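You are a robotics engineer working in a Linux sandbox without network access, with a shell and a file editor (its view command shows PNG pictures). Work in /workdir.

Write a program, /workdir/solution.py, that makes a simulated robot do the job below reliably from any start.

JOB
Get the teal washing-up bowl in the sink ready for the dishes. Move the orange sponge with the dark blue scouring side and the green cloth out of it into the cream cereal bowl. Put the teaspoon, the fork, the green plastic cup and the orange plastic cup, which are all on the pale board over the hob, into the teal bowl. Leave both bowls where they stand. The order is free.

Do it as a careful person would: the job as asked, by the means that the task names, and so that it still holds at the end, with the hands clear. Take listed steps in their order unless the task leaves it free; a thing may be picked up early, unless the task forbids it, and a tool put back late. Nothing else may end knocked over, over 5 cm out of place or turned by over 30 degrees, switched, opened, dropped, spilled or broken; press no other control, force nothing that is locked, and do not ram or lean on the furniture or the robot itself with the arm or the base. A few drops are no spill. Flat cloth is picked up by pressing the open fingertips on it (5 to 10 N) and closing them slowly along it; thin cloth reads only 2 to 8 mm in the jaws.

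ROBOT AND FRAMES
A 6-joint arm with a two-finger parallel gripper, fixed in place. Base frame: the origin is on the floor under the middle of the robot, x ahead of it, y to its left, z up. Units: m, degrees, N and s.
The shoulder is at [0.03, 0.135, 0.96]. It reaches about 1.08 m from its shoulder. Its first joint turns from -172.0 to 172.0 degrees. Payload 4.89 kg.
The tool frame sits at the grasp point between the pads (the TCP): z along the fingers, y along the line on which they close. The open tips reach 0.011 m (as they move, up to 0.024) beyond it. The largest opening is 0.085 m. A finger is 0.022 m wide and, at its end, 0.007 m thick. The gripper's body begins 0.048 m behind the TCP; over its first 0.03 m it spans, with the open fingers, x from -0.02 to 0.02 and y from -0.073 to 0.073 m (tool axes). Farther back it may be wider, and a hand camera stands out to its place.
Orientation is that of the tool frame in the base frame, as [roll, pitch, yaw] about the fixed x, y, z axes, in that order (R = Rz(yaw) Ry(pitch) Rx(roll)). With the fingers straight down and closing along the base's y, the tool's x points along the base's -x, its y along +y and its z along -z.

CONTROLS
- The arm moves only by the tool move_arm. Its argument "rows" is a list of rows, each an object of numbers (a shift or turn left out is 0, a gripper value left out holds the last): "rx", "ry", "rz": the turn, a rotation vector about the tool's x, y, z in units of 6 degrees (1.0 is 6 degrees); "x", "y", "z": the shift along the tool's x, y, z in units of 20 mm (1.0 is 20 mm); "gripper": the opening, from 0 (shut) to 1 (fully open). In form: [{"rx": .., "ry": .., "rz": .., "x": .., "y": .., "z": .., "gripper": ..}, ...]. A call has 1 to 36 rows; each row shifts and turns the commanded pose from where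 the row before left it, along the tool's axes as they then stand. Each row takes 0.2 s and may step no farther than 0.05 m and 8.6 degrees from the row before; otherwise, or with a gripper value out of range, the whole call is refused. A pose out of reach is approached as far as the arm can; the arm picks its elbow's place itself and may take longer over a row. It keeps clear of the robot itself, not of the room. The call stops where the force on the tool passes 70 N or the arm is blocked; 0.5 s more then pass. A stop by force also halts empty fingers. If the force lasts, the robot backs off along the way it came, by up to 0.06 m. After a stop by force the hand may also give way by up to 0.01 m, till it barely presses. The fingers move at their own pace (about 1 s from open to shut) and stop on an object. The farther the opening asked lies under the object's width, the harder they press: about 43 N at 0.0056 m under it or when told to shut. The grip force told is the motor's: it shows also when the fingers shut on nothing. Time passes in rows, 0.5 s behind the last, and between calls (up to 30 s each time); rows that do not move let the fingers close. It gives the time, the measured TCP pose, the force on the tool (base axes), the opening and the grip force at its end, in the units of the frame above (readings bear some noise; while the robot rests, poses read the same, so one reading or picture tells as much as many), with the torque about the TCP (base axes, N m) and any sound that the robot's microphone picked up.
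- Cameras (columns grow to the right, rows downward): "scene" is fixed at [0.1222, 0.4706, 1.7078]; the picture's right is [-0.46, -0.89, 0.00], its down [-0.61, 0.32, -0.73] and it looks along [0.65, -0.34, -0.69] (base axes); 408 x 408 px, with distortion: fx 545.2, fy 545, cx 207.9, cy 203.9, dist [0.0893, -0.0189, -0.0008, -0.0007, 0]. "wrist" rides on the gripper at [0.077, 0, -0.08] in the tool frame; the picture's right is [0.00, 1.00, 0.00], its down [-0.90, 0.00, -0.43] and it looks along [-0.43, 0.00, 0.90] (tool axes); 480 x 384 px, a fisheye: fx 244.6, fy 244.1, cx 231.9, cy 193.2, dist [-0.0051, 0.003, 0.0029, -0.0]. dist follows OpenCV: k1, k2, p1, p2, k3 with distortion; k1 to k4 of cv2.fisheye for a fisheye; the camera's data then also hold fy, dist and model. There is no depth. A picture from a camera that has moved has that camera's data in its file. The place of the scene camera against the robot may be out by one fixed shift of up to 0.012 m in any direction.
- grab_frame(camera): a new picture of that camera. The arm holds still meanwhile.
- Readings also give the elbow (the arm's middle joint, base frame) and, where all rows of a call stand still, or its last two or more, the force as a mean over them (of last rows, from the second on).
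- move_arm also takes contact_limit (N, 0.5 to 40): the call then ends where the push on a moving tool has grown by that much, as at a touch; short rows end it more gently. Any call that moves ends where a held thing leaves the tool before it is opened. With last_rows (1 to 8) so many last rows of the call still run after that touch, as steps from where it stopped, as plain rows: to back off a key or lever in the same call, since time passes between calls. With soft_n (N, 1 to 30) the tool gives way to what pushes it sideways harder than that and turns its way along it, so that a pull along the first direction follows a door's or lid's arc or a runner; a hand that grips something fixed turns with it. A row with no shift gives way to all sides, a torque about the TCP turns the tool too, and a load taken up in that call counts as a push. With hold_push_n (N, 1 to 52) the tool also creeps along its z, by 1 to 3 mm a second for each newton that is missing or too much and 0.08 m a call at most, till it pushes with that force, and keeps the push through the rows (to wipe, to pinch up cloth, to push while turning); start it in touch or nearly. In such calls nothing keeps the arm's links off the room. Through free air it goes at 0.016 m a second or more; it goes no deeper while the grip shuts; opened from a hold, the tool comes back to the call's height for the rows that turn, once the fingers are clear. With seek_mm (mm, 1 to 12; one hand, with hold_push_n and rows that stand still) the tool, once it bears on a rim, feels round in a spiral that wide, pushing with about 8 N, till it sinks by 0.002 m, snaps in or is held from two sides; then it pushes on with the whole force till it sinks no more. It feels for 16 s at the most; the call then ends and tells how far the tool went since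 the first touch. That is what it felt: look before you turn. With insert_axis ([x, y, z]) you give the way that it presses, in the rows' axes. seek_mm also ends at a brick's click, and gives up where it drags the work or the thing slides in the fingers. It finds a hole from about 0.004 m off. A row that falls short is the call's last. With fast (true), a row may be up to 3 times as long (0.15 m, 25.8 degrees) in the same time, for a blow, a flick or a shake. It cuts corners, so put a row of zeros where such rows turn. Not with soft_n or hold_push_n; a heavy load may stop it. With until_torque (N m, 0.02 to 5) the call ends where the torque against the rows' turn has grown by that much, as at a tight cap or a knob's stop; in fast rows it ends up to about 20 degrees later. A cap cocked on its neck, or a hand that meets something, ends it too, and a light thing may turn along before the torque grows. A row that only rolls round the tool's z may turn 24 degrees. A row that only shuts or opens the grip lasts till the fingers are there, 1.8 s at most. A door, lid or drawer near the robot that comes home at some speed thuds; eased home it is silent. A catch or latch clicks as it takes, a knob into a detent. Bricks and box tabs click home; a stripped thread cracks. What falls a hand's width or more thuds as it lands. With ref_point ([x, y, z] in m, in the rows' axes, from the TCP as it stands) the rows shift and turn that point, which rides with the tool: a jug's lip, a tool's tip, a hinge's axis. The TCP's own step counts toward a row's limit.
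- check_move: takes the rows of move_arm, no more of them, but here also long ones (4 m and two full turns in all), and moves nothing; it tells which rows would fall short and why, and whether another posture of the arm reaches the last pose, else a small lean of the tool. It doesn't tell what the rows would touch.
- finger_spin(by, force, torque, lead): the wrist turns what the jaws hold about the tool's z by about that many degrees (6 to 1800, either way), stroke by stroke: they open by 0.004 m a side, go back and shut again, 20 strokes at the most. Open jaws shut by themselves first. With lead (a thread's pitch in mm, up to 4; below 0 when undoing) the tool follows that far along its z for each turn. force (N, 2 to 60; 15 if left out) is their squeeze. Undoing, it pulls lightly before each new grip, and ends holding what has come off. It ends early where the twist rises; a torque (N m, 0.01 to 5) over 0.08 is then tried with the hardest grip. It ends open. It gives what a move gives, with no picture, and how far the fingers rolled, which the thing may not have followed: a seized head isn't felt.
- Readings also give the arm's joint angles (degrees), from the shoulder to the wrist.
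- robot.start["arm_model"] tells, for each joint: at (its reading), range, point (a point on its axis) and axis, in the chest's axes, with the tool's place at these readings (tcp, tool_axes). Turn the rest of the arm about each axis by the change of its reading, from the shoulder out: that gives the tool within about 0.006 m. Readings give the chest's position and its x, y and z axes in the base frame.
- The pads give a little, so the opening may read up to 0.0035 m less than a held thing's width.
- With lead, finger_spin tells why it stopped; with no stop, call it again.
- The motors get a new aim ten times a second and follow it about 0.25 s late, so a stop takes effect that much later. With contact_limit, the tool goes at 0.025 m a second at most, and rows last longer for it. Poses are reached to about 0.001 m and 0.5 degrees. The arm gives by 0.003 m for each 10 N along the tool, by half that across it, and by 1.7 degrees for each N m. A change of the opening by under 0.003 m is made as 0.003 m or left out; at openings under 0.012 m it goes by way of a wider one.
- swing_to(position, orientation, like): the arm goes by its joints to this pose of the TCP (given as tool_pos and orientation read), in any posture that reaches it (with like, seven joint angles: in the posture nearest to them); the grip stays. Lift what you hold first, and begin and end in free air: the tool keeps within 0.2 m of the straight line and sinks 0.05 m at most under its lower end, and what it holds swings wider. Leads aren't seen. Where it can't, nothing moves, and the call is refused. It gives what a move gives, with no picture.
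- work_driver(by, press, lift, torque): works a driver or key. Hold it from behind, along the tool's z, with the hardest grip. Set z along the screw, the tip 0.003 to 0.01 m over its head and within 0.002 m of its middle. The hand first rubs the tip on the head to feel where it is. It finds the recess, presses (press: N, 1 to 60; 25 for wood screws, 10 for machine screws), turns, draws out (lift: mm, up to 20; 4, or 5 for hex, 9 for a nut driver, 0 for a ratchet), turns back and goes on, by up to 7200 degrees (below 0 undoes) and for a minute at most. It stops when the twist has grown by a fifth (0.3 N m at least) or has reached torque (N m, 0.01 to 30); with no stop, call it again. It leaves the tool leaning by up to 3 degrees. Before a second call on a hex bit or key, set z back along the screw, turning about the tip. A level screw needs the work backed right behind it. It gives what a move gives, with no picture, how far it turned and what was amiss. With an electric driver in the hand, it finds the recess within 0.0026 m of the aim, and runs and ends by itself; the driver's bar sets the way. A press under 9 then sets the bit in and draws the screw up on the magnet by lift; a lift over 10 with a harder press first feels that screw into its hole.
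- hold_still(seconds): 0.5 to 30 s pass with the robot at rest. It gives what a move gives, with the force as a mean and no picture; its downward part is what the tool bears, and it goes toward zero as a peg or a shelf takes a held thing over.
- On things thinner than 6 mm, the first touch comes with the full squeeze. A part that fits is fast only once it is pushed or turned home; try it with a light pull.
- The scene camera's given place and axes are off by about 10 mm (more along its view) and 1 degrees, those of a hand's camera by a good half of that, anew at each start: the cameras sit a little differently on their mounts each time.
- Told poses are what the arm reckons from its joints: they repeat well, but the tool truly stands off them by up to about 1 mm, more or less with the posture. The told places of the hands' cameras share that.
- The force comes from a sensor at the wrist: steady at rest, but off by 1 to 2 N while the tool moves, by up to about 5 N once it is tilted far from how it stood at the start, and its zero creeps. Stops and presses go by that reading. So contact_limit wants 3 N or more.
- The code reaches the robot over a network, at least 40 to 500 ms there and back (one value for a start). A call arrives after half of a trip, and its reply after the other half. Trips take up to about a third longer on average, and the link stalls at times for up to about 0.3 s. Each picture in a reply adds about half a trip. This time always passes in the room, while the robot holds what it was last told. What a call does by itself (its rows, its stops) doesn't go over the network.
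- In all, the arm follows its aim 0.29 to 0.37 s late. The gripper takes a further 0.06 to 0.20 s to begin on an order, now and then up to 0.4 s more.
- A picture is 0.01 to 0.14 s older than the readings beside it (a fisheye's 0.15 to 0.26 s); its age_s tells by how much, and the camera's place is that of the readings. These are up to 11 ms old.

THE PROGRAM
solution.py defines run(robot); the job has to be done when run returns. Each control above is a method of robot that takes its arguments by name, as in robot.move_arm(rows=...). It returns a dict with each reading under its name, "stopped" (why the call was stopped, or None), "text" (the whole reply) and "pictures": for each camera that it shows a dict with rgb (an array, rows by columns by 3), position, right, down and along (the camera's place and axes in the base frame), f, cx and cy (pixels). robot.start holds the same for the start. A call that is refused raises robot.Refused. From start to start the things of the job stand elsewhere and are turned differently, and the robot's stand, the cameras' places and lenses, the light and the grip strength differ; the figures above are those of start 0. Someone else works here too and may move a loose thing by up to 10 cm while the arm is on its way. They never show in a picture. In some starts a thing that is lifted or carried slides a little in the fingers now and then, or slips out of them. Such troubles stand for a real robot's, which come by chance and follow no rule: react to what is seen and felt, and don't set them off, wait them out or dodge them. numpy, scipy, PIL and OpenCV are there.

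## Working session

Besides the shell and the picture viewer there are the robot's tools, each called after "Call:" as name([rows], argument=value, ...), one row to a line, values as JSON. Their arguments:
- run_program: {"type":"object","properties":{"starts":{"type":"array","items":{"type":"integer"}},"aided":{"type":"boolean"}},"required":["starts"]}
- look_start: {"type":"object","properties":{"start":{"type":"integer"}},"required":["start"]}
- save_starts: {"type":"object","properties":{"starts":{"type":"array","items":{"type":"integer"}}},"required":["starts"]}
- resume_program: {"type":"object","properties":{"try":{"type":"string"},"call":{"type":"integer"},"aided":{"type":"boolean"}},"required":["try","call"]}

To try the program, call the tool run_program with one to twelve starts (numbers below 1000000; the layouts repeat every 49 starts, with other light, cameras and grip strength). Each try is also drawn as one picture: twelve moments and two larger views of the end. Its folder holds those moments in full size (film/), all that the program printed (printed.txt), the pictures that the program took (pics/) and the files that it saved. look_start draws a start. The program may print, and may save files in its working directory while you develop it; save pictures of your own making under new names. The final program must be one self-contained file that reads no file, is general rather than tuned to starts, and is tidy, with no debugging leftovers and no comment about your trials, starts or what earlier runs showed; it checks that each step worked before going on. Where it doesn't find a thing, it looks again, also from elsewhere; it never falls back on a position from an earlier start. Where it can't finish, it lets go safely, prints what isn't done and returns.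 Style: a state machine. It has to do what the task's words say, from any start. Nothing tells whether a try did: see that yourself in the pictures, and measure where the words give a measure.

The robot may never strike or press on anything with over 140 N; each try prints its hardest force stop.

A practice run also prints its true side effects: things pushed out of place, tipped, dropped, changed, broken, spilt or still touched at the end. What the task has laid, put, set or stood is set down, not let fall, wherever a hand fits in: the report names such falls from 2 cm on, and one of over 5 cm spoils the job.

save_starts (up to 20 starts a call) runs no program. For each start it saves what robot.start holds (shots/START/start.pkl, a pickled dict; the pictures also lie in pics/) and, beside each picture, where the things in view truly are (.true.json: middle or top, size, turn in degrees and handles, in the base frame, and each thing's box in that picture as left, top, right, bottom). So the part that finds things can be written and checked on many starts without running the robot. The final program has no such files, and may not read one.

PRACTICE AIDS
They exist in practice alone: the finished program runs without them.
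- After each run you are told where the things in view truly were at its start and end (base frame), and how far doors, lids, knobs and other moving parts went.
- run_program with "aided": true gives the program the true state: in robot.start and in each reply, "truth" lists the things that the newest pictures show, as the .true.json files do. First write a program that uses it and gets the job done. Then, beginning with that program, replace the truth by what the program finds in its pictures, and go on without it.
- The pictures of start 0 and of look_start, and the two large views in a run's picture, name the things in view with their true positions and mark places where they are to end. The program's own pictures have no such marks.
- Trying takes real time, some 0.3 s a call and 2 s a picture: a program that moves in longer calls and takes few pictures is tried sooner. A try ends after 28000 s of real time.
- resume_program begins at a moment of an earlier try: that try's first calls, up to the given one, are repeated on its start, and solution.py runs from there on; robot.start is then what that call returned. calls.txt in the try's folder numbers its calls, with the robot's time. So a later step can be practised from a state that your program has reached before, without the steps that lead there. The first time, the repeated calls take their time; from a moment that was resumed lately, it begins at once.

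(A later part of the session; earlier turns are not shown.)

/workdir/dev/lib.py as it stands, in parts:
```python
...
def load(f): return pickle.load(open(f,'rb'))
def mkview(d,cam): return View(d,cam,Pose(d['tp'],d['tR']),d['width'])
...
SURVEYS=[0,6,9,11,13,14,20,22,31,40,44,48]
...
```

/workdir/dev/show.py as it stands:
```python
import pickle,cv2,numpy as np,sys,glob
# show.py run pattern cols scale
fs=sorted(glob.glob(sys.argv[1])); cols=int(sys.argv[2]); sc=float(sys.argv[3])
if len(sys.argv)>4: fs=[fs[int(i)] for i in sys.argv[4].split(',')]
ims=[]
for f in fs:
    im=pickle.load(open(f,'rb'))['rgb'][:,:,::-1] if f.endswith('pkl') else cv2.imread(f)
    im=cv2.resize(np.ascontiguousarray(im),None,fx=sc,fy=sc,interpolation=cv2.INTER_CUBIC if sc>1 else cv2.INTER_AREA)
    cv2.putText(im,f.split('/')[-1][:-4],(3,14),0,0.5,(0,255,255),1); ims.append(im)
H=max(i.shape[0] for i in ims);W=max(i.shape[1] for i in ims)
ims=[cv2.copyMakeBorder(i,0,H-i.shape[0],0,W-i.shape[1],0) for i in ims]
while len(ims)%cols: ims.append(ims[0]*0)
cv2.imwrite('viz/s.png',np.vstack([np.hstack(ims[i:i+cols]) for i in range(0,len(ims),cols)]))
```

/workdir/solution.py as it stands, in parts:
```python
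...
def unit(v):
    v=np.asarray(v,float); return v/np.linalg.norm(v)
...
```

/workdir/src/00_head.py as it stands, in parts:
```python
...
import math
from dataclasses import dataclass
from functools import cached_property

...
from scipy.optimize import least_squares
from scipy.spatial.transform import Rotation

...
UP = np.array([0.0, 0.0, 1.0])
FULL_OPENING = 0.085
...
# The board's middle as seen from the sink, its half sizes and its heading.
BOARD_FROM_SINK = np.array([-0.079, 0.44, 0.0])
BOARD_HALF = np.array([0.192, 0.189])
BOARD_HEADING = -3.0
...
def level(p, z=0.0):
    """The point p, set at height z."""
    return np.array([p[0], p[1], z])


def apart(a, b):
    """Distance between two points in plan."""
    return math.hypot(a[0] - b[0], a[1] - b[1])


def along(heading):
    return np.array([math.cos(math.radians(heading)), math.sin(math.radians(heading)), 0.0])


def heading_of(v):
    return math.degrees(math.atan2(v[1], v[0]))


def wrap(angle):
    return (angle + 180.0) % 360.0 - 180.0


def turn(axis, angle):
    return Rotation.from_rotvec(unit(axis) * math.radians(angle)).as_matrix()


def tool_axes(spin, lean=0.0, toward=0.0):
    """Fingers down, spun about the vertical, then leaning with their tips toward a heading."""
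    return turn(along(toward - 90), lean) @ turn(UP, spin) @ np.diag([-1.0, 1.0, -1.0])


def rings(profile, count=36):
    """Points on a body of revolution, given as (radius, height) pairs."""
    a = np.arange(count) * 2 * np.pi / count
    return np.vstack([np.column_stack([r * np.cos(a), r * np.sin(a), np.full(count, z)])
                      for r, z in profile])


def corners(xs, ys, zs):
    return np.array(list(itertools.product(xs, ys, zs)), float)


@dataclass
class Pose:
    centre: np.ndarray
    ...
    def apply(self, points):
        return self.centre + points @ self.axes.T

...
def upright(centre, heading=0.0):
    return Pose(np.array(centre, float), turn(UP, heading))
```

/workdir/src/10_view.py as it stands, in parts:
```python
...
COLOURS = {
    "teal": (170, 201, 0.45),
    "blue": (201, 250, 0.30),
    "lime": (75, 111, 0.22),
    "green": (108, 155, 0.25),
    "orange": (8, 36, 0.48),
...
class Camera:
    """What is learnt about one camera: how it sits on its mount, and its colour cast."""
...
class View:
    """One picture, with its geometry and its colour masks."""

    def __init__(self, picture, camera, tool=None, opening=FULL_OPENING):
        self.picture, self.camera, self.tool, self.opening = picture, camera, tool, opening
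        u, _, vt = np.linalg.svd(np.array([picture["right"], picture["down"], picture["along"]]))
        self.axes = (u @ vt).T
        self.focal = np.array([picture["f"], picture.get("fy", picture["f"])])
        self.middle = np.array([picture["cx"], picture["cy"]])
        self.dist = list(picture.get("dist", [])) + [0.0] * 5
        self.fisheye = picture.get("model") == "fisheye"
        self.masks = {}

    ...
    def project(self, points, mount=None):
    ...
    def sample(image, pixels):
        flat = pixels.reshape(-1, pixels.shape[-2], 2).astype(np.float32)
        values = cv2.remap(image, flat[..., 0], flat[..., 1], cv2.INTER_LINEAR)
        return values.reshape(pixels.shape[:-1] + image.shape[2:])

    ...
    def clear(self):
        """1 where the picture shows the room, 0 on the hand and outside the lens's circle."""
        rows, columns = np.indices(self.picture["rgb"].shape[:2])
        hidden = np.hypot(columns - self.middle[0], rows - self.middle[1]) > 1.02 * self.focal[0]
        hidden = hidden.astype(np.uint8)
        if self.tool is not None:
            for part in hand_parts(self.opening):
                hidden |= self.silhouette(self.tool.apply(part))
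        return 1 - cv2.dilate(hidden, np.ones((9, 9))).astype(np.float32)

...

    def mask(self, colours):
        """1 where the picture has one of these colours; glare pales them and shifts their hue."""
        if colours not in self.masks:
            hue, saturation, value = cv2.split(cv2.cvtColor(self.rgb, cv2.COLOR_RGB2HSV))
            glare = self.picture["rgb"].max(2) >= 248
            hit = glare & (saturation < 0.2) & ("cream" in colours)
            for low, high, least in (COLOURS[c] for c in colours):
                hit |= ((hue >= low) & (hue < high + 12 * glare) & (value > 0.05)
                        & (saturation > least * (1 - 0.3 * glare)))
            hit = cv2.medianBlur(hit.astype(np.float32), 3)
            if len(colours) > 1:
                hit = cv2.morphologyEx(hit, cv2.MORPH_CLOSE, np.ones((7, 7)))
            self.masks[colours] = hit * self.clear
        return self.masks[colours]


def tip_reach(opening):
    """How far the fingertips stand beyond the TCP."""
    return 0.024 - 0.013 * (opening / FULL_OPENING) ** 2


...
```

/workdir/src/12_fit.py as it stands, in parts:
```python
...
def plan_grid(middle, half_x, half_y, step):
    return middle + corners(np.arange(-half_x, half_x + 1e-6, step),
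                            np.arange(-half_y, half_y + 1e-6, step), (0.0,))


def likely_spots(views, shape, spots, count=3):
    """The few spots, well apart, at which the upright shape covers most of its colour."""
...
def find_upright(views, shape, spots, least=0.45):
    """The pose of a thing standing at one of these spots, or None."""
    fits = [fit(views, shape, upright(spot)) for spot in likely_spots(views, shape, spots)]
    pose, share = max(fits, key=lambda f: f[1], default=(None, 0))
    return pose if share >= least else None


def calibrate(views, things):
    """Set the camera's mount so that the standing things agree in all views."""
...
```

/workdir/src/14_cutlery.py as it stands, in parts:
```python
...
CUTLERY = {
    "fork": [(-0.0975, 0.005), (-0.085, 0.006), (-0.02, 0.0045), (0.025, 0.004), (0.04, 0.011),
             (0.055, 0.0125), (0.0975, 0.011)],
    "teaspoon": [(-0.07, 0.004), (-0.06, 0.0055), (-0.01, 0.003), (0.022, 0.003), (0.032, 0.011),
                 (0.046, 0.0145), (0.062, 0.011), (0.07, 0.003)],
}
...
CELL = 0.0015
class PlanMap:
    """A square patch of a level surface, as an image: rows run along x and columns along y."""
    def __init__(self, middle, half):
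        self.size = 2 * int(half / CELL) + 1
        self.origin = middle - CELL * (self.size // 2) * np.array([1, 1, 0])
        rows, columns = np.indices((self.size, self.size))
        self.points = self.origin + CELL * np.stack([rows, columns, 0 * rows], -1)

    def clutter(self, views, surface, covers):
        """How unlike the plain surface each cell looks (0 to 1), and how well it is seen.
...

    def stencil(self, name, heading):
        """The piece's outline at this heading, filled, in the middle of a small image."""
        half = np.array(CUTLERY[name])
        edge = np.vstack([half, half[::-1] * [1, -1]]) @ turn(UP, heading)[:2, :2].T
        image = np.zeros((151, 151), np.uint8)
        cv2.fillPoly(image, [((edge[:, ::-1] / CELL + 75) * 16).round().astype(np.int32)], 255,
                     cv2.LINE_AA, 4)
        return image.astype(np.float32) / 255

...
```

View /workdir/viz/s.png

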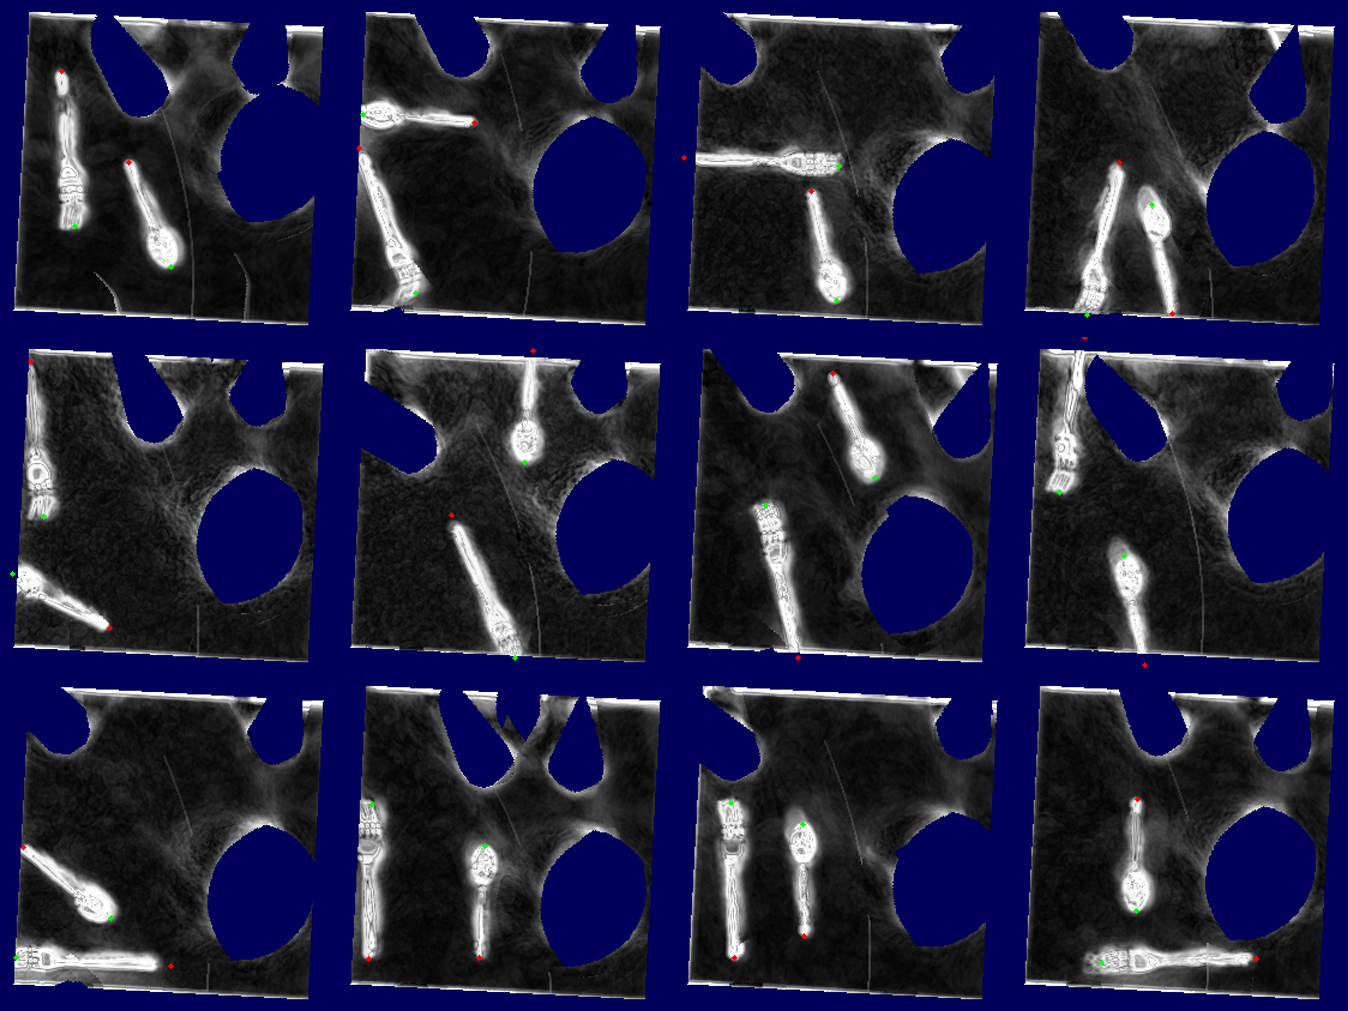

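```bash
cd /workdir; ls runs/008_start4/*.pkl | tr '\n' ' '; python3 dev/show.py 'runs/008_start4/f*wrist.pkl' 6 0.55
```

```text
runs/008_start4/f01_wrist.pkl runs/008_start4/f02_wrist.pkl runs/008_start4/f03_wrist.pkl runs/008_start4/f04_wrist.pkl runs/008_start4/f05_scene.pkl runs/008_start4/f06_wrist.pkl runs/008_start4/f07_scene.pkl runs/008_start4/f08_wrist.pkl runs/008_start4/f09_scene.pkl runs/008_start4/f10_wrist.pkl runs/008_start4/f11_wrist.pkl runs/008_start4/f12_scene.pkl runs/008_start4/f13_wrist.pkl runs/008_start4/f14_scene.pkl runs/008_start4/f15_wrist.pkl runs/008_start4/f16_wrist.pkl runs/008_start4/f17_wrist.pkl runs/008_start4/f18_wrist.pkl runs/008_start4/f19_wrist.pkl runs/008_start4/f20_wrist.pkl runs/008_start4/f21_wrist.pkl runs/008_start4/f22_wrist.pkl runs/008_start4/f23_wrist.pkl runs/008_start4/f24_wrist.pkl runs/008_start4/f25_wrist.pkl runs/008_start4/f26_wrist.pkl runs/008_start4/f27_wrist.pkl runs/008_start4/f28_wrist.pkl runs/008_start4/f29_wrist.pkl runs/008_start4/f30_scene.pkl runs/008_start4/f31_wrist.pkl runs/008_start4/f32_wrist.pkl runs/008_start4/f33_wrist.pkl runs/008_start4/f34_wrist.pkl runs/008_start4/f35_wrist.pkl runs/008_start4/f36_scene.pkl runs/008_start4/f37_wrist.pkl runs/008_start4/f38_wrist.pkl runs/008_start4/f39_wrist.pkl 
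```

View /workdir/viz/s.png

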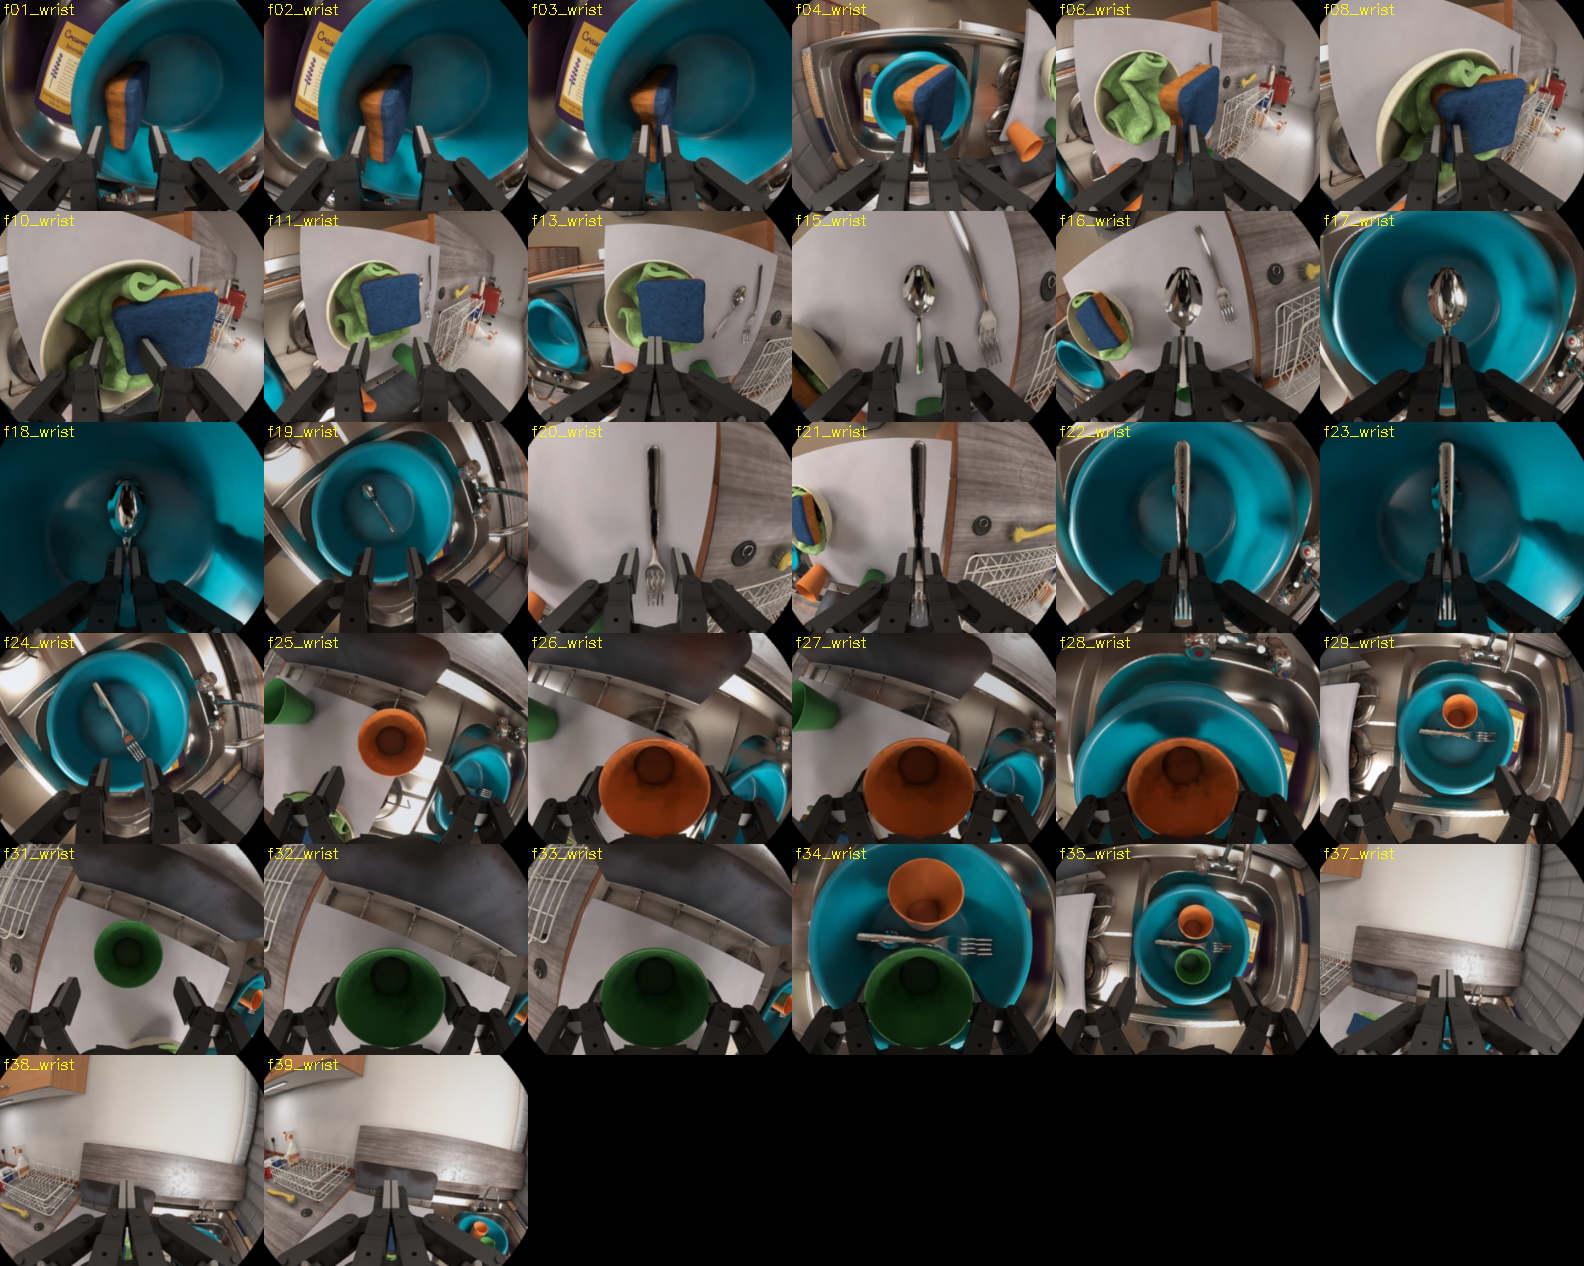

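```bash
cd /workdir; cat dev/e2.py | cut -c1-200; cat > dev/t6.py <<'E'
exec(open('/workdir/dev/lib.py').read())
P=[]
for s in range(49):
    st=load(f'shots/{s}/start.pkl')
    T={}
    for c in('scene','wrist'):
        for x in json.load(open(f'shots/{s}/pics/000_{c}.true.json'))['things']: T[x['name']]=x
    W=level(T['washing-up bowl']['centre'])
    tool=Pose(np.array(st['tool_pos']),Rotation.from_euler('xyz',st['orientation'],degrees=True).as_matrix())
    vs=[View(st['pictures']['scene'],Camera()),View(st['pictures']['wrist'],Camera(),tool,st['width'])]
    o=f"{s} {(tool.centre-W).round(2)} {np.round(st['orientation'])}"; t0=time.time()
    for v in vs:
        sp=likely_spots([v],SHAPES['basin'],plan_grid(np.array([.8,0,0]),.35,.6,.015),1)
        if sp:
            p,sh=fit([v],SHAPES['basin'],upright(sp[0])); o+=f" {((p.centre-W)[:2]*1e3).round()} {sh:.2f}"
        else: o+=' none'
    print(o)
E
python3 dev/t6.py
```

```text
def run(robot):
    h=H(robot)
    c=np.array(h.T('microfibre cloth')['centre']); b=np.array(h.T('cereal bowl')['centre'])
    h.go([.55,.0,1.2],orient(-80))
    R=orient(-172,8,-10)
    h.go([c[0]-.03,c[1],1.05],R,g=.7)
    h.go([c[0]-.005,c[1]-.005,.86],R)
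    h.go([c[0]-.005,c[1]-.005,.77],R,contact_limit=4)
    h.pic()
    h.grip(.7,3,hold_push_n=7)
    rep=h.take(robot.move_arm(rows=[dict(gripper=float(g)) for g in np.linspace(.65,0,12)],hold_push_n=7)); h.g=0; print(rep['text'])
    h.grip(0,3)
    h.pic()
    h.go(h.p+[0,0,.1],step=.02); print(h.pic()['truth']); h.pic('scene')
    h.go([h.p[0]-.04,h.p[1],1.16],step=.02); print(h.T('microfibre cloth',h.pic())); h.pic('scene')
    R=orient(-150,0,0)
    h.go([b[0],b[1],1.16],R,step=.02); print(h.T('microfibre cloth',h.pic())); h.pic('scene')
    h.go([b[0],b[1],1.06],R,step=.01); print(h.T('microfibre cloth',h.pic())); h.pic('scene')
    h.go([b[0],b[1],.97],R,step=.01,contact_limit=5); print(h.T('microfibre cloth',h.pic())); h.pic('scene')
    h.grip(.5,3)
    h.go([b[0]-.03,b[1],1.1],orient(-150,20,10),step=.02); print(h.T('microfibre cloth',h.pic())); h.pic('scene')
    h.go([.78,-.16,1.05],orient(-170,20,-10),g=1); print(h.T('scouring sponge',h.pic()))
0 [-0.48  0.36  1.24] [ 180.    0. -180.] [ 15. -13.] 0.41 [-21.   9.] 0.54
1 [-0.49  0.07  1.29] [-180.    0. -180.] [  9. -21.] 0.66 [-0. -2.] 0.86
2 [-0.5   0.47  1.23] [180.   0. 180.] [ 9. 13.] 0.83 [ -4. -10.] 0.61
3 [-0.46 -0.18  1.25] [-180.    0.  180.] [  8. -23.] 0.55 [ 6. -2.] 0.57
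4 [-0.35  0.08  1.25] [-180.    0. -180.] [-19. -21.] 0.91 [ 0. -4.] 0.81
5 [-0.38 -0.13  1.22] [ 180.    0. -180.] [-15. -67.] 0.42 [-1.  6.] 0.67
6 [-0.54  0.51  1.21] [ 180.    0. -180.] [-12. -10.] 0.69 none
7 [-0.44  0.28  1.28] [180.   0. 180.] [  2. -10.] 0.88 [-1.  5.] 0.88
8 [-0.26  0.12  1.22] [180.   0. 180.] [-1.  4.] 0.83 [-3.  6.] 0.77
9 [-0.43 -0.11  1.28] [180.   0. 180.] [ -7. -26.] 0.58 [ 4. -2.] 0.67
10 [-0.27  0.21  1.2 ] [180.   0. 180.] [  1. -44.] 0.86 [-3.  2.] 0.71
11 [-0.5   0.33  1.27] [-180.    0.  180.] [-10. -27.] 0.86 [-2.  2.] 0.96
12 [-0.46 -0.22  1.2 ] [180.   0. 180.] [ -3. -26.] 0.94 [-5.  4.] 0.78
13 [-0.27  0.02  1.19] [-180.    0.  180.] [16. -1.] 0.72 [8. 7.] 0.53
14 [-0.45  0.03  1.28] [180.   0. 180.] [ 30. -30.] 0.62 [ 0. -7.] 0.91
15 [-0.5   0.47  1.27] [-180.   -0.  180.] [-19.  13.] 0.80 [ 6. 15.] 0.61
16 [-0.45  0.3   1.27] [-180.    0. -180.] [-14.  13.] 0.86 [14. -8.] 0.97
17 [-0.54  0.2   1.3 ] [ 180.    0. -180.] [8. 8.] 0.53 [ 5. -7.] 0.65
18 [-0.44 -0.13  1.24] [-180.    0.  180.] [-22.  24.] 0.80 [-3. -9.] 0.89
19 [-0.47  0.29  1.2 ] [180.   0. 180.] [ 11. -28.] 0.95 [-20.   4.] 0.79
20 [-0.5   0.33  1.28] [180.   0. 180.] [10.  4.] 0.89 [-22.  -3.] 0.54
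21 [-0.36  0.1   1.22] [-180.    0. -180.] [ 20. -53.] 0.62 [ 3. -5.] 0.92
22 [-0.29  0.26  1.2 ] [-180.    0. -180.] [ -5. -60.] 0.53 [ -2. -14.] 0.80
23 [-0.48 -0.12  1.27] [180.   0. 180.] [30. -1.] 0.70 [-14.   7.] 0.98
24 [-0.33  0.19  1.22] [-180.    0. -180.] [-6.  9.] 0.78 [ 0. 12.] 0.78
25 [-0.43  0.35  1.24] [ 180.   -0. -180.] [22.  7.] 0.97 [ 5. -8.] 0.82
26 [-0.36  0.24  1.27] [180.   0. 180.] [-25.   5.] 0.73 [-6.  3.] 0.90
27 [-0.43 -0.02  1.28] [ 180.    0. -180.] [-4. 18.] 1.00 [-17.   7.] 0.86
28 [-0.5  -0.14  1.27] [-180.    0. -180.] [-14.  -3.] 0.95 [ -4. -16.] 0.91
29 [-0.4   0.25  1.26] [-180.    0.  180.] [14. 27.] 0.73 [-2. -8.] 0.82
30 [-0.41  0.23  1.21] [ 180.    0. -180.] [-6. 25.] 0.92 [-10.  -3.] 0.82
31 [-0.42  0.03  1.28] [-180.    0. -180.] [ 14. -10.] 0.86 [-4.  1.] 0.64
32 [-0.35  0.29  1.26] [180.   0. 180.] [-23. -91.] 0.47 [ 2. -1.] 1.04
33 [-0.44 -0.15  1.27] [180.  -0. 180.] [12. 15.] 0.84 [ 1. -5.] 0.67
34 [-0.37  0.24  1.21] [-180.    0.  180.] [ 12. -37.] 0.88 [ 4. -8.] 0.57
35 [-0.35  0.16  1.21] [-180.    0.  180.] [ 6. 10.] 0.75 [ -5. -11.] 0.79
36 [-0.4   0.06  1.26] [180.   0. 180.] [ 6. 28.] 0.45 [-1.  4.] 0.78
37 [-0.45  0.21  1.28] [-180.    0.  180.] [42. 50.] 0.36 [-9.  4.] 0.85
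38 [-0.31  0.27  1.2 ] [-180.    0.  180.] [4. 8.] 0.86 [-16.  -6.] 0.76
39 [-0.39  0.5   1.22] [-180.    0.  180.] [ 11. -34.] 0.53 [ -1. -18.] 0.74
40 [-0.39 -0.09  1.25] [180.   0. 180.] [-2. 16.] 0.88 [11. -5.] 0.40
41 [-0.31  0.12  1.21] [-180.    0.  180.] [  2. -30.] 0.86 [ 1. -3.] 0.76
42 [-0.46  0.07  1.23] [-180.    0.  180.] [ 5. -2.] 0.88 [-14.  -3.] 0.89
43 [-0.39 -0.    1.22] [180.  -0. 180.] [  2. -29.] 0.89 [-8.  1.] 0.86
44 [-0.46  0.25  1.22] [-180.   -0.  180.] [-5. -7.] 0.47 [-31.   4.] 0.66
45 [-0.44 -0.15  1.23] [-180.    0. -180.] [-4. -9.] 0.89 [ 2. -2.] 0.60
46 [-0.38  0.14  1.24] [-180.    0.  180.] [ 6. 14.] 0.78 [-1. -7.] 0.87
47 [-0.43 -0.03  1.25] [180.   0. 180.] [-10. -56.] 0.59 [-10.   4.] 0.89
48 [-0.45 -0.01  1.24] [180.   0. 180.] [-2.  1.] 0.86 [-4.  1.] 0.92
```

```bash
cd /workdir; python3 - <<'E'
s=open('src/00_head.py').read()
s=s.replace('from dataclasses import dataclass\n','from collections import Counter\nfrom dataclasses import dataclass, replace\nfrom enum import Enum, auto\n')
s=s.replace('from scipy.spatial.transform','from scipy.spatial import cKDTree\nfrom scipy.spatial.transform')
s=s.replace('BOARD_FROM_SINK = np.array([-0.079, 0.44, 0.0])','BOARD_FROM_SINK = np.array([-0.08, 0.44, 0.0])')
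s=s.replace('BOARD_HALF = np.array([0.192, 0.189])','BOARD_HALF = np.array([0.188, 0.189])')
s=s.replace('''@dataclass
class Pose:''','''def strung(knots, step=0.005):
    """Points along a polyline, about one step apart."""
    knots = np.array(knots, float)
    return np.vstack([np.linspace(a, b, 2 + int(np.linalg.norm(b - a) / step))
                      for a, b in zip(knots, knots[1:])])


@dataclass
class Pose:''')
open('src/00_head.py','w').write(s)

s=open('src/10_view.py').read()
s=s.replace('''    def __init__(self, picture, camera, tool=None, opening=FULL_OPENING):
        self.picture, self.camera, self.tool, self.opening = picture, camera, tool, opening
''','''    def __init__(self, picture, camera, tool=None, opening=FULL_OPENING, held=()):
        self.picture, self.camera = picture, camera
        self.tool, self.opening, self.held = tool, opening, held
''')
s=s.replace('''        """1 where the picture shows the room, 0 on the hand and outside the lens's circle."""''','''        """1 where the room shows; 0 on the hand, on what it holds and outside the lens."""''')
s=s.replace('''        hidden = hidden.astype(np.uint8)
''','''        hidden = hidden.astype(np.uint8)
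        if self.held:
            hidden |= self.coloured(self.held).astype(np.uint8)
''')
old=s[s.index('    def mask(self, colours):'):s.index('def tip_reach')]
new='''    def coloured(self, colours):
        """1 where the picture has one of these colours; glare pales them and shifts their hue."""
        hue, saturation, value = cv2.split(cv2.cvtColor(self.rgb, cv2.COLOR_RGB2HSV))
        glare = self.picture["rgb"].max(2) >= 248
        hit = glare & (saturation < 0.2) & ("cream" in colours)
        for low, high, least in (COLOURS[c] for c in colours):
            hit |= ((hue >= low) & (hue < high + 12 * glare) & (value > 0.05)
                    & (saturation > least * (1 - 0.3 * glare)))
        hit = cv2.medianBlur(hit.astype(np.float32), 3)
        return cv2.morphologyEx(hit, cv2.MORPH_CLOSE, np.ones((7, 7))) if colours[1:] else hit

    def mask(self, colours):
        if colours not in self.masks:
            self.masks[colours] = self.coloured(colours) * self.clear
        return self.masks[colours]


'''
s=s.replace(old,new)
open('src/10_view.py','w').write(s)

s=open('src/14_cutlery.py').read()
old=s[s.index('    def stencil('):]
new='''    def steel(self, view, surface):
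        """Like clutter, for the washing-up bowl: there steel shows as a lack of teal."""
        pixels = view.project(self.points)
        cups = cv2.morphologyEx(view.mask(("green", "lime", "orange")), cv2.MORPH_OPEN,
                                np.ones((9, 9)))
        seen = view.sample(view.clear * (1 - cv2.dilate(cups, np.ones((7, 7)))), pixels) > 0.99
        rgb = view.sample(view.rgb, pixels)
        redness = rgb[..., 0] / (rgb[..., 1] + 0.02)
        return np.clip((redness - 0.3) / 0.3, 0, 1), (seen & surface).astype(np.float32)

    @staticmethod
    def stencil(name, heading):
        """The piece's outline at this heading, filled, in the middle of a small image."""
        half = np.array(CUTLERY[name])
        edge = np.vstack([half, half[::-1] * [1, -1]]) @ turn(UP, heading)[:2, :2].T
        image = np.zeros((151, 151), np.uint8)
        cv2.fillPoly(image, [((edge[:, ::-1] / CELL + 75) * 16).round().astype(np.int32)], 255,
                     cv2.LINE_AA, 4)
        return image.astype(np.float32) / 255

    def best_match(self, name, evidence, headings, allowed):
        """The pose at which the piece has most evidence on it and least beside it."""
        best = (-np.inf, None)
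        for heading in headings:
            body = self.stencil(name, heading)
            margin = cv2.dilate(body, np.ones((13, 13))) - cv2.dilate(body, np.ones((5, 5)))
            score = cv2.filter2D(evidence, -1, body / body.sum() - 0.4 * margin / margin.sum(),
                                 borderType=cv2.BORDER_CONSTANT)
            cell = np.unravel_index(np.where(allowed, score, -np.inf).argmax(), score.shape)
            if score[cell] > best[0]:
                best = (score[cell], upright(self.points[cell], heading))
        return best

    def find(self, name, odd, seen):
        """The piece's score and pose. Unseen cells count little in the search, more in the fit."""
        score, rough = self.best_match(name, (odd - 0.35) * seen, np.arange(0, 360, 8), seen > 0)
        near = np.linalg.norm(self.points - rough.centre, axis=-1) < 0.03
        headings = heading_of(rough.axes[:, 0]) + np.arange(-5, 6)
        return score, self.best_match(name, (odd - 0.65) * seen, headings, near)[1]

    def beside(self, name, pose):
        """True on the cells that this piece leaves free."""
        local = abs(pose.local(self.points))
        return (local[..., 0] > CUTLERY[name][-1][0] + 0.004) | (local[..., 1] > 0.016)

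    def find_cutlery(self, names, odd, seen, least=0.25):
        """Poses of the named pieces; each may claim its clutter first, and the best deal wins."""
        deals = []
        for order in itertools.permutations(names):
            left, deal, worth = seen, {}, 0.0
            for name in order:
                score, pose = self.find(name, odd, left)
                if score >= least:
                    deal[name] = pose
                    pose.score = score
                    worth += score * self.stencil(name, 0).sum()
                    left = left * self.beside(name, pose)
            deals.append((worth, deal))
        return max(deals, key=lambda d: d[0])[1]


'''
s=s.replace(old,new)
open('src/14_cutlery.py','w').write(s)
E
python3 dev/t5.py
```

```text
 0 1.3s fork 0.44 [0.8 2.9] -0 teaspoon 0.54 [2.5 2.2] -0
 6 1.3s fork 0.49 [-8.2  2.4] 1 teaspoon 0.53 [-0.4 -1.5] -1
 9 1.3s teaspoon 0.57 [ 1.  -0.2] -0 fork 0.41 [-5.5 -0.7] -0
11 1.2s fork 0.49 [-8.2  0.1] 1 teaspoon 0.56 [2.7 1.1] 2
13 1.3s fork 0.37 [-1.   0.1] -0 teaspoon 0.47 [-3.9 -2.3] 1
14 1.3s fork 0.44 [-15.5   2. ] -0 teaspoon 0.48 [2.9 1.7] -0
20 1.4s fork 0.42 [ 3.6 -2.2] -0 teaspoon 0.52 [1.8 2. ] 1
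22 1.3s teaspoon 0.48 [ 1.7 -1.8] 1 fork 0.36 [-0.9  2.9] -0
31 1.4s fork 0.46 [-10.4  -1.5] -0 teaspoon 0.57 [4.8 2. ] 1
40 1.3s fork 0.36 [-2.9 -4.1] -1 teaspoon 0.46 [1.  0.1] 0
44 1.3s fork 0.44 [ 1. -2.] 1 teaspoon 0.50 [ 1.  -0.5] 1
48 1.3s fork 0.42 [-10.   -2.3] -0 teaspoon 0.45 [0.5 2. ] -0
```

```bash
cd /workdir; cat > src/16_soft.py <<'E'
def triangulate_blob(views, colours, spots):
    """Middle of the largest cluster of spots that have the colour in every view that sees them."""
    seen = np.zeros(spots.shape[:-1])
    hits = np.zeros(spots.shape[:-1])
    for view in views:
        pixels = view.project(spots)
        clear = view.sample(view.clear, pixels) > 0.99
        seen += clear
        hits += clear & (view.sample(view.mask(colours), pixels) > 0.5)
    labels, count = ndimage.label((hits == seen) & (hits >= min(2, len(views))))
    sizes = np.bincount(labels.ravel())[1:]
    return [spots[labels == k + 1] for k in np.argsort(-sizes)[:min(count, 3)]]


def fit_sponge(views, spots):
    """The sponge's pose among this block of spots (its own z is across its faces), or None."""
    shape = SHAPES["sponge"]
    skin = corners(*[np.linspace(-h, h, n) for h, n in zip(SPONGE_HALF * 0.9, (6, 6, 2))])
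    attitudes = [turn(UP, heading) @ turn([1, 0, 0], tilt)
                 for tilt, span in ((0, 90), (30, 360), (55, 360), (75, 360), (90, 180))
                 for heading in range(0, span, 15)]

    def cover(pose):
        return sum(view.sample(view.mask(shape.colours), view.project(pose.apply(skin))).mean()
                   for view in views)

    fits = []
    for blob in triangulate_blob(views, shape.colours, spots):
        if len(blob) >= 40:
            seeds = sorted((Pose(blob.mean(0), axes) for axes in attitudes), key=cover)[-5:]
            fits += [fit(views, shape, seed, IN_SPACE, (16, 10, 6, 3)) for seed in seeds]
    pose, share = max(fits, key=lambda f: f[1], default=(None, 0))
    if pose is not None: pose.score = share
    return pose if share >= 0.4 else None


E
cat > src/20_arm.py <<'E'
# ------------------------------------------------------------------------------ motion

class Trouble(Exception):
    """A step did not work; the state machine looks again and retries."""


@dataclass(frozen=True)
class Aim:
    """A pose of the hand. The hand camera stands out toward the heading spin + 180."""
    point: np.ndarray
    spin: float
    lean: float = 0.0
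    toward: float = 0.0

    @cached_property
    def pose(self):
        return Pose(self.point, tool_axes(self.spin, self.lean, self.toward))

    def at(self, point):
        return replace(self, point=np.array(point, float))

    def at_height(self, z):
        return self.at(level(self.point, z))

    def by(self, shift):
        return self.at(self.point + shift)

    def back(self, distance):
        return self.by(-distance * self.pose.axes[:, 2])

    def turned(self, angle):
        """Turned about the vertical, which keeps a held thing as level as it was."""
        return replace(self, spin=self.spin + angle, toward=self.toward + angle)


def hand_balls(opening):
    """The hand and its camera as balls in the tool frame: centres and radii."""
    half, tip = opening / 2, tip_reach(opening)
    balls = [(0, 0, z, 0.044) for z in (-0.1, -0.14, -0.19, -0.24)] + [(0.07, 0, -0.098, 0.028)]
    for x, y in itertools.product((-1, 1), repeat=2):
        balls += [(0.006 * x, (half + 0.003) * y, tip - 0.005, 0.005),
                  (0.005 * x, (half + 0.005) * y, tip - 0.024, 0.007),
                  (0.007 * x, (half + 0.014) * y, tip - 0.052, 0.012),
                  (0.005 * x, (half / 4 + 0.046) * y, -0.072, 0.016)]
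    balls = np.array(balls)
    return balls[:, :3], balls[:, 3]


def clearance(tree, aims, opening):
    """The least gap between the hand, at any of these aims, and the obstacle points."""
    centres, radii = hand_balls(opening)
    return (tree.query(np.array([aim.pose.apply(centres) for aim in aims]))[0] - radii).min()


class Arm:
    """The robot's arm: what it can reach, and moves along straight lines."""

    def __init__(self, robot):
        self.robot = robot
        model, chest = robot.start["arm_model"], np.array(robot.start["chest position"])
        joints, axes = np.array(model["point"]) + chest, unit(model["axis"])
        self.base = level(joints[0], joints[1][2])
        self.length = sum(np.linalg.norm(np.cross(joints[b] - joints[a], axes[1]))
                          for a, b in ((1, 3), (3, 4)))
        self.side = (joints[5] - self.base) @ axes[1]
        self.neck = (joints[4] - joints[6]) @ axes[5]
        self.hand = (np.array(model["tcp"]) + chest - joints[5]) @ axes[6]
        self.opening = min(robot.start["width"], FULL_OPENING)
        self.note(robot.start)

    def note(self, reply):
        axes = Rotation.from_euler("xyz", reply["orientation"], degrees=True).as_matrix()
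        lean, toward = math.degrees(math.acos(min(1, -axes[2, 2]))), heading_of(axes[:, 2])
        spin = heading_of((axes.T @ tool_axes(0, lean, toward))[0] * [1, -1, 0])
        self.aim = Aim(np.array(reply["tool_pos"]), spin, lean, toward)
        self.width, self.squeeze = reply["width"], reply["grasp_force"]
        self.force = np.array(reply["ft_force"])

    def azimuth(self, point):
        return heading_of(point - self.base)

    def posture(self, aim):
        """The arm's spare reach, the first joint's angle and the wrist's roll at this aim."""
        x, _, z = aim.pose.axes.T
        wrist = aim.point - self.hand * z - self.base
        swing = heading_of(wrist) - math.degrees(math.asin(self.side / apart(wrist, (0, 0))))
        neck = unit(np.cross(z, along(swing + 90)))
        forearm = wrist - self.neck * neck
        roll = heading_of((-x @ neck, -x @ np.cross(z, neck)))
        return self.length - math.hypot(forearm @ along(swing), forearm[2]), swing, roll

    def reaches(self, *aims):
        return all(spare > 0.01 and abs(roll) < 171 for spare, _, roll in map(self.posture, aims))

    def within_reach(self, aim):
        """The aim, drawn toward the robot as far as need be."""
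        while self.posture(aim)[0] <= 0.01:
            aim = aim.by(-0.005 * along(self.azimuth(aim.point)))
        return aim

    def coordinates(self, aim):
        """Point, spin and lean as numbers to interpolate; the spin keeps off the wrist's stop."""
        _, swing, roll = self.posture(aim)
        spin = swing - roll + wrap(aim.spin - swing + roll)
        return np.r_[aim.point, spin, aim.lean * along(aim.toward)[:2]]

    def rows(self, aims, step):
        rows, pose, here = [], self.aim.pose, self.coordinates(self.aim)
        for there in map(self.coordinates, aims):
            d = there - here
            count = max(np.linalg.norm(d[:3]) / step, (abs(d[3]) + math.hypot(*d[4:])) / 8, 1)
            for c in np.linspace(here, there, math.ceil(count) + 1)[1:]:
                to = Aim(c[:3], c[3], math.hypot(*c[4:]), heading_of(c[4:])).pose
                twist = Rotation.from_matrix(pose.axes.T @ to.axes).as_rotvec(degrees=True)
                values = np.r_[pose.local(to.centre) / 0.02, twist / 6]
                rows.append(dict(zip(("x", "y", "z", "rx", "ry", "rz"), map(float, values))))
                pose = to
            here = there
        return rows

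    def send(self, rows, **options):
        """Run rows. Tells whether a touch ended them; any other stop is trouble."""
        rows = [{"gripper": float(self.opening / FULL_OPENING), **row} for row in rows]
        for first in range(0, len(rows), 36):
            reply = self.robot.move_arm(rows=rows[first:first + 36], **options)
            self.note(reply)
            if reply["stopped"]:
                if "contact_limit" in options and "as was asked" in reply["stopped"]:
                    return True
                raise Trouble(reply["stopped"])
        return False

    def move(self, *aims, step=0.04, opening=None):
        """Go through free air, by way of these aims, and come to rest."""
        self.opening = self.opening if opening is None else opening
        self.send(self.rows(aims, step) + [{}])
        if np.linalg.norm(self.aim.point - aims[-1].point) > 0.012:
            raise Trouble("the arm fell short of its aim")

    def travel(self, aim, height, **options):
        """Rise to a safe height, cross over, and go down to the aim."""
        ends = [self.within_reach(end.at_height(height)) if end.point[2] < height - 0.004 else end
                for end in (self.aim, aim)]
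        self.move(*ends, aim, **options)

    def feel(self, aim, limit=3.0, step=0.005):
        """Go slowly toward the aim; tells whether something was touched on the way."""
        return self.send(self.rows([aim], step), contact_limit=limit)

    def grip(self, *openings, **options):
        self.opening = openings[-1]
        self.send([{"gripper": float(o / FULL_OPENING)} for o in openings], **options)


E
cat > src/30_kitchen.py <<'E'
# ----------------------------------------------------------------------------- kitchen

CUPS = ("orange cup", "green cup")
BASIN_WALL = [(0.075, BASIN_FLOOR_Z), (0.083, 0.785), (0.1, 0.834), (0.113, 0.87),
              (0.12, BASIN_RIM_Z), (0.137, 0.876)]
BOWL_WALL = [(0.035, 0.92), (0.058, 0.94), (0.075, BOWL_RIM_Z)]

# Points on the things (own frames) and on the furniture (from the sink) to keep the hand off.
SKINS = {
    "basin": rings(strung(BASIN_WALL), 120),
    "bowl": rings(strung(BOWL_WALL), 72),
    **dict.fromkeys(CUPS, rings(strung([(0.026, -0.05), (0.037, 0.05), (0, 0.05)]), 36)),
    **{name: strung([(x, side * y, 0) for side in (1, -1) for x, y in half[::side]])
       for name, half in CUTLERY.items()},
    "sponge": corners(*[np.linspace(-h, h, 9) for h in SPONGE_HALF]),
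}
SPOUT = strung([(0.092, -0.055, 0.99), (0.1, -0.055, 1.025), (0.15, -0.056, 1.04),
                (0.2, -0.057, 1.01), (0.207, -0.057, 0.87)])
FURNITURE = np.vstack([
    (SPOUT[:, None] + 0.012 * np.vstack([np.eye(3), -np.eye(3)])).reshape(-1, 3),
    corners((0.159, 0.18), np.arange(0.24, 0.63, 0.01), np.arange(0.9, 1.055, 0.01)),
    corners((0.234,), np.arange(-0.33, 0.66, 0.015), np.arange(0.9, 1.2, 0.015)),
    corners(np.arange(-0.5, 0.24, 0.02), (-0.325,), np.arange(0.86, 1.5, 0.02)),
])

CRUISE_Z = 1.08


class Kitchen:
    """The robot's picture of the place, and the looks that keep it up to date."""

    def __init__(self, robot):
        self.robot, self.arm, self.camera = robot, Arm(robot), Camera()
        self.sink = None
        self.poses = {}
        self.held = ()

    @property
    def board(self):
        return upright(level(self.sink + BOARD_FROM_SINK, BOARD_Z), BOARD_HEADING)

    @property
    def basin(self):
        return self.poses["basin"].centre

    @property
    def bowl(self):
        return self.poses["bowl"].centre

    def on_board(self, points, inset=0.0):
        return (abs(self.board.local(points)[..., :2]) < BOARD_HALF - inset).all(-1)

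    def in_basin(self, point):
        return apart(point, self.basin) < 0.115

    def ground(self, points):
        """The height of whatever a thing would rest on at these points."""
        z = np.where(self.on_board(points), BOARD_Z, HOB_Z)
        for middle, wall in ((self.basin, BASIN_WALL[:-1]), (self.bowl, BOWL_WALL)):
            r = np.linalg.norm((points - middle)[..., :2], axis=-1)
            z = np.where(r < wall[-1][0], np.interp(r, *zip(*wall)), z)
        return z

    def obstacles(self, *without):
        return cKDTree(np.vstack([FURNITURE + self.sink] + [
            pose.apply(SKINS[name]) for name, pose in self.poses.items() if name not in without]))

    def snap(self):
        picture = self.robot.grab_frame(camera="wrist")["pictures"]["wrist"]
        return View(picture, self.camera, self.arm.aim.pose, self.arm.width, self.held)

    def overhead(self, point, z):
        """An aim at height z from which the camera looks straight down on the point."""
        toward = self.arm.azimuth(point) + 8
        aim = Aim(level(point, z) - 0.036 * along(toward), toward - 180, 25, toward)
        return self.arm.within_reach(aim)

    def look_from(self, aim):
        self.arm.travel(self.arm.within_reach(aim), CRUISE_Z, opening=FULL_OPENING)
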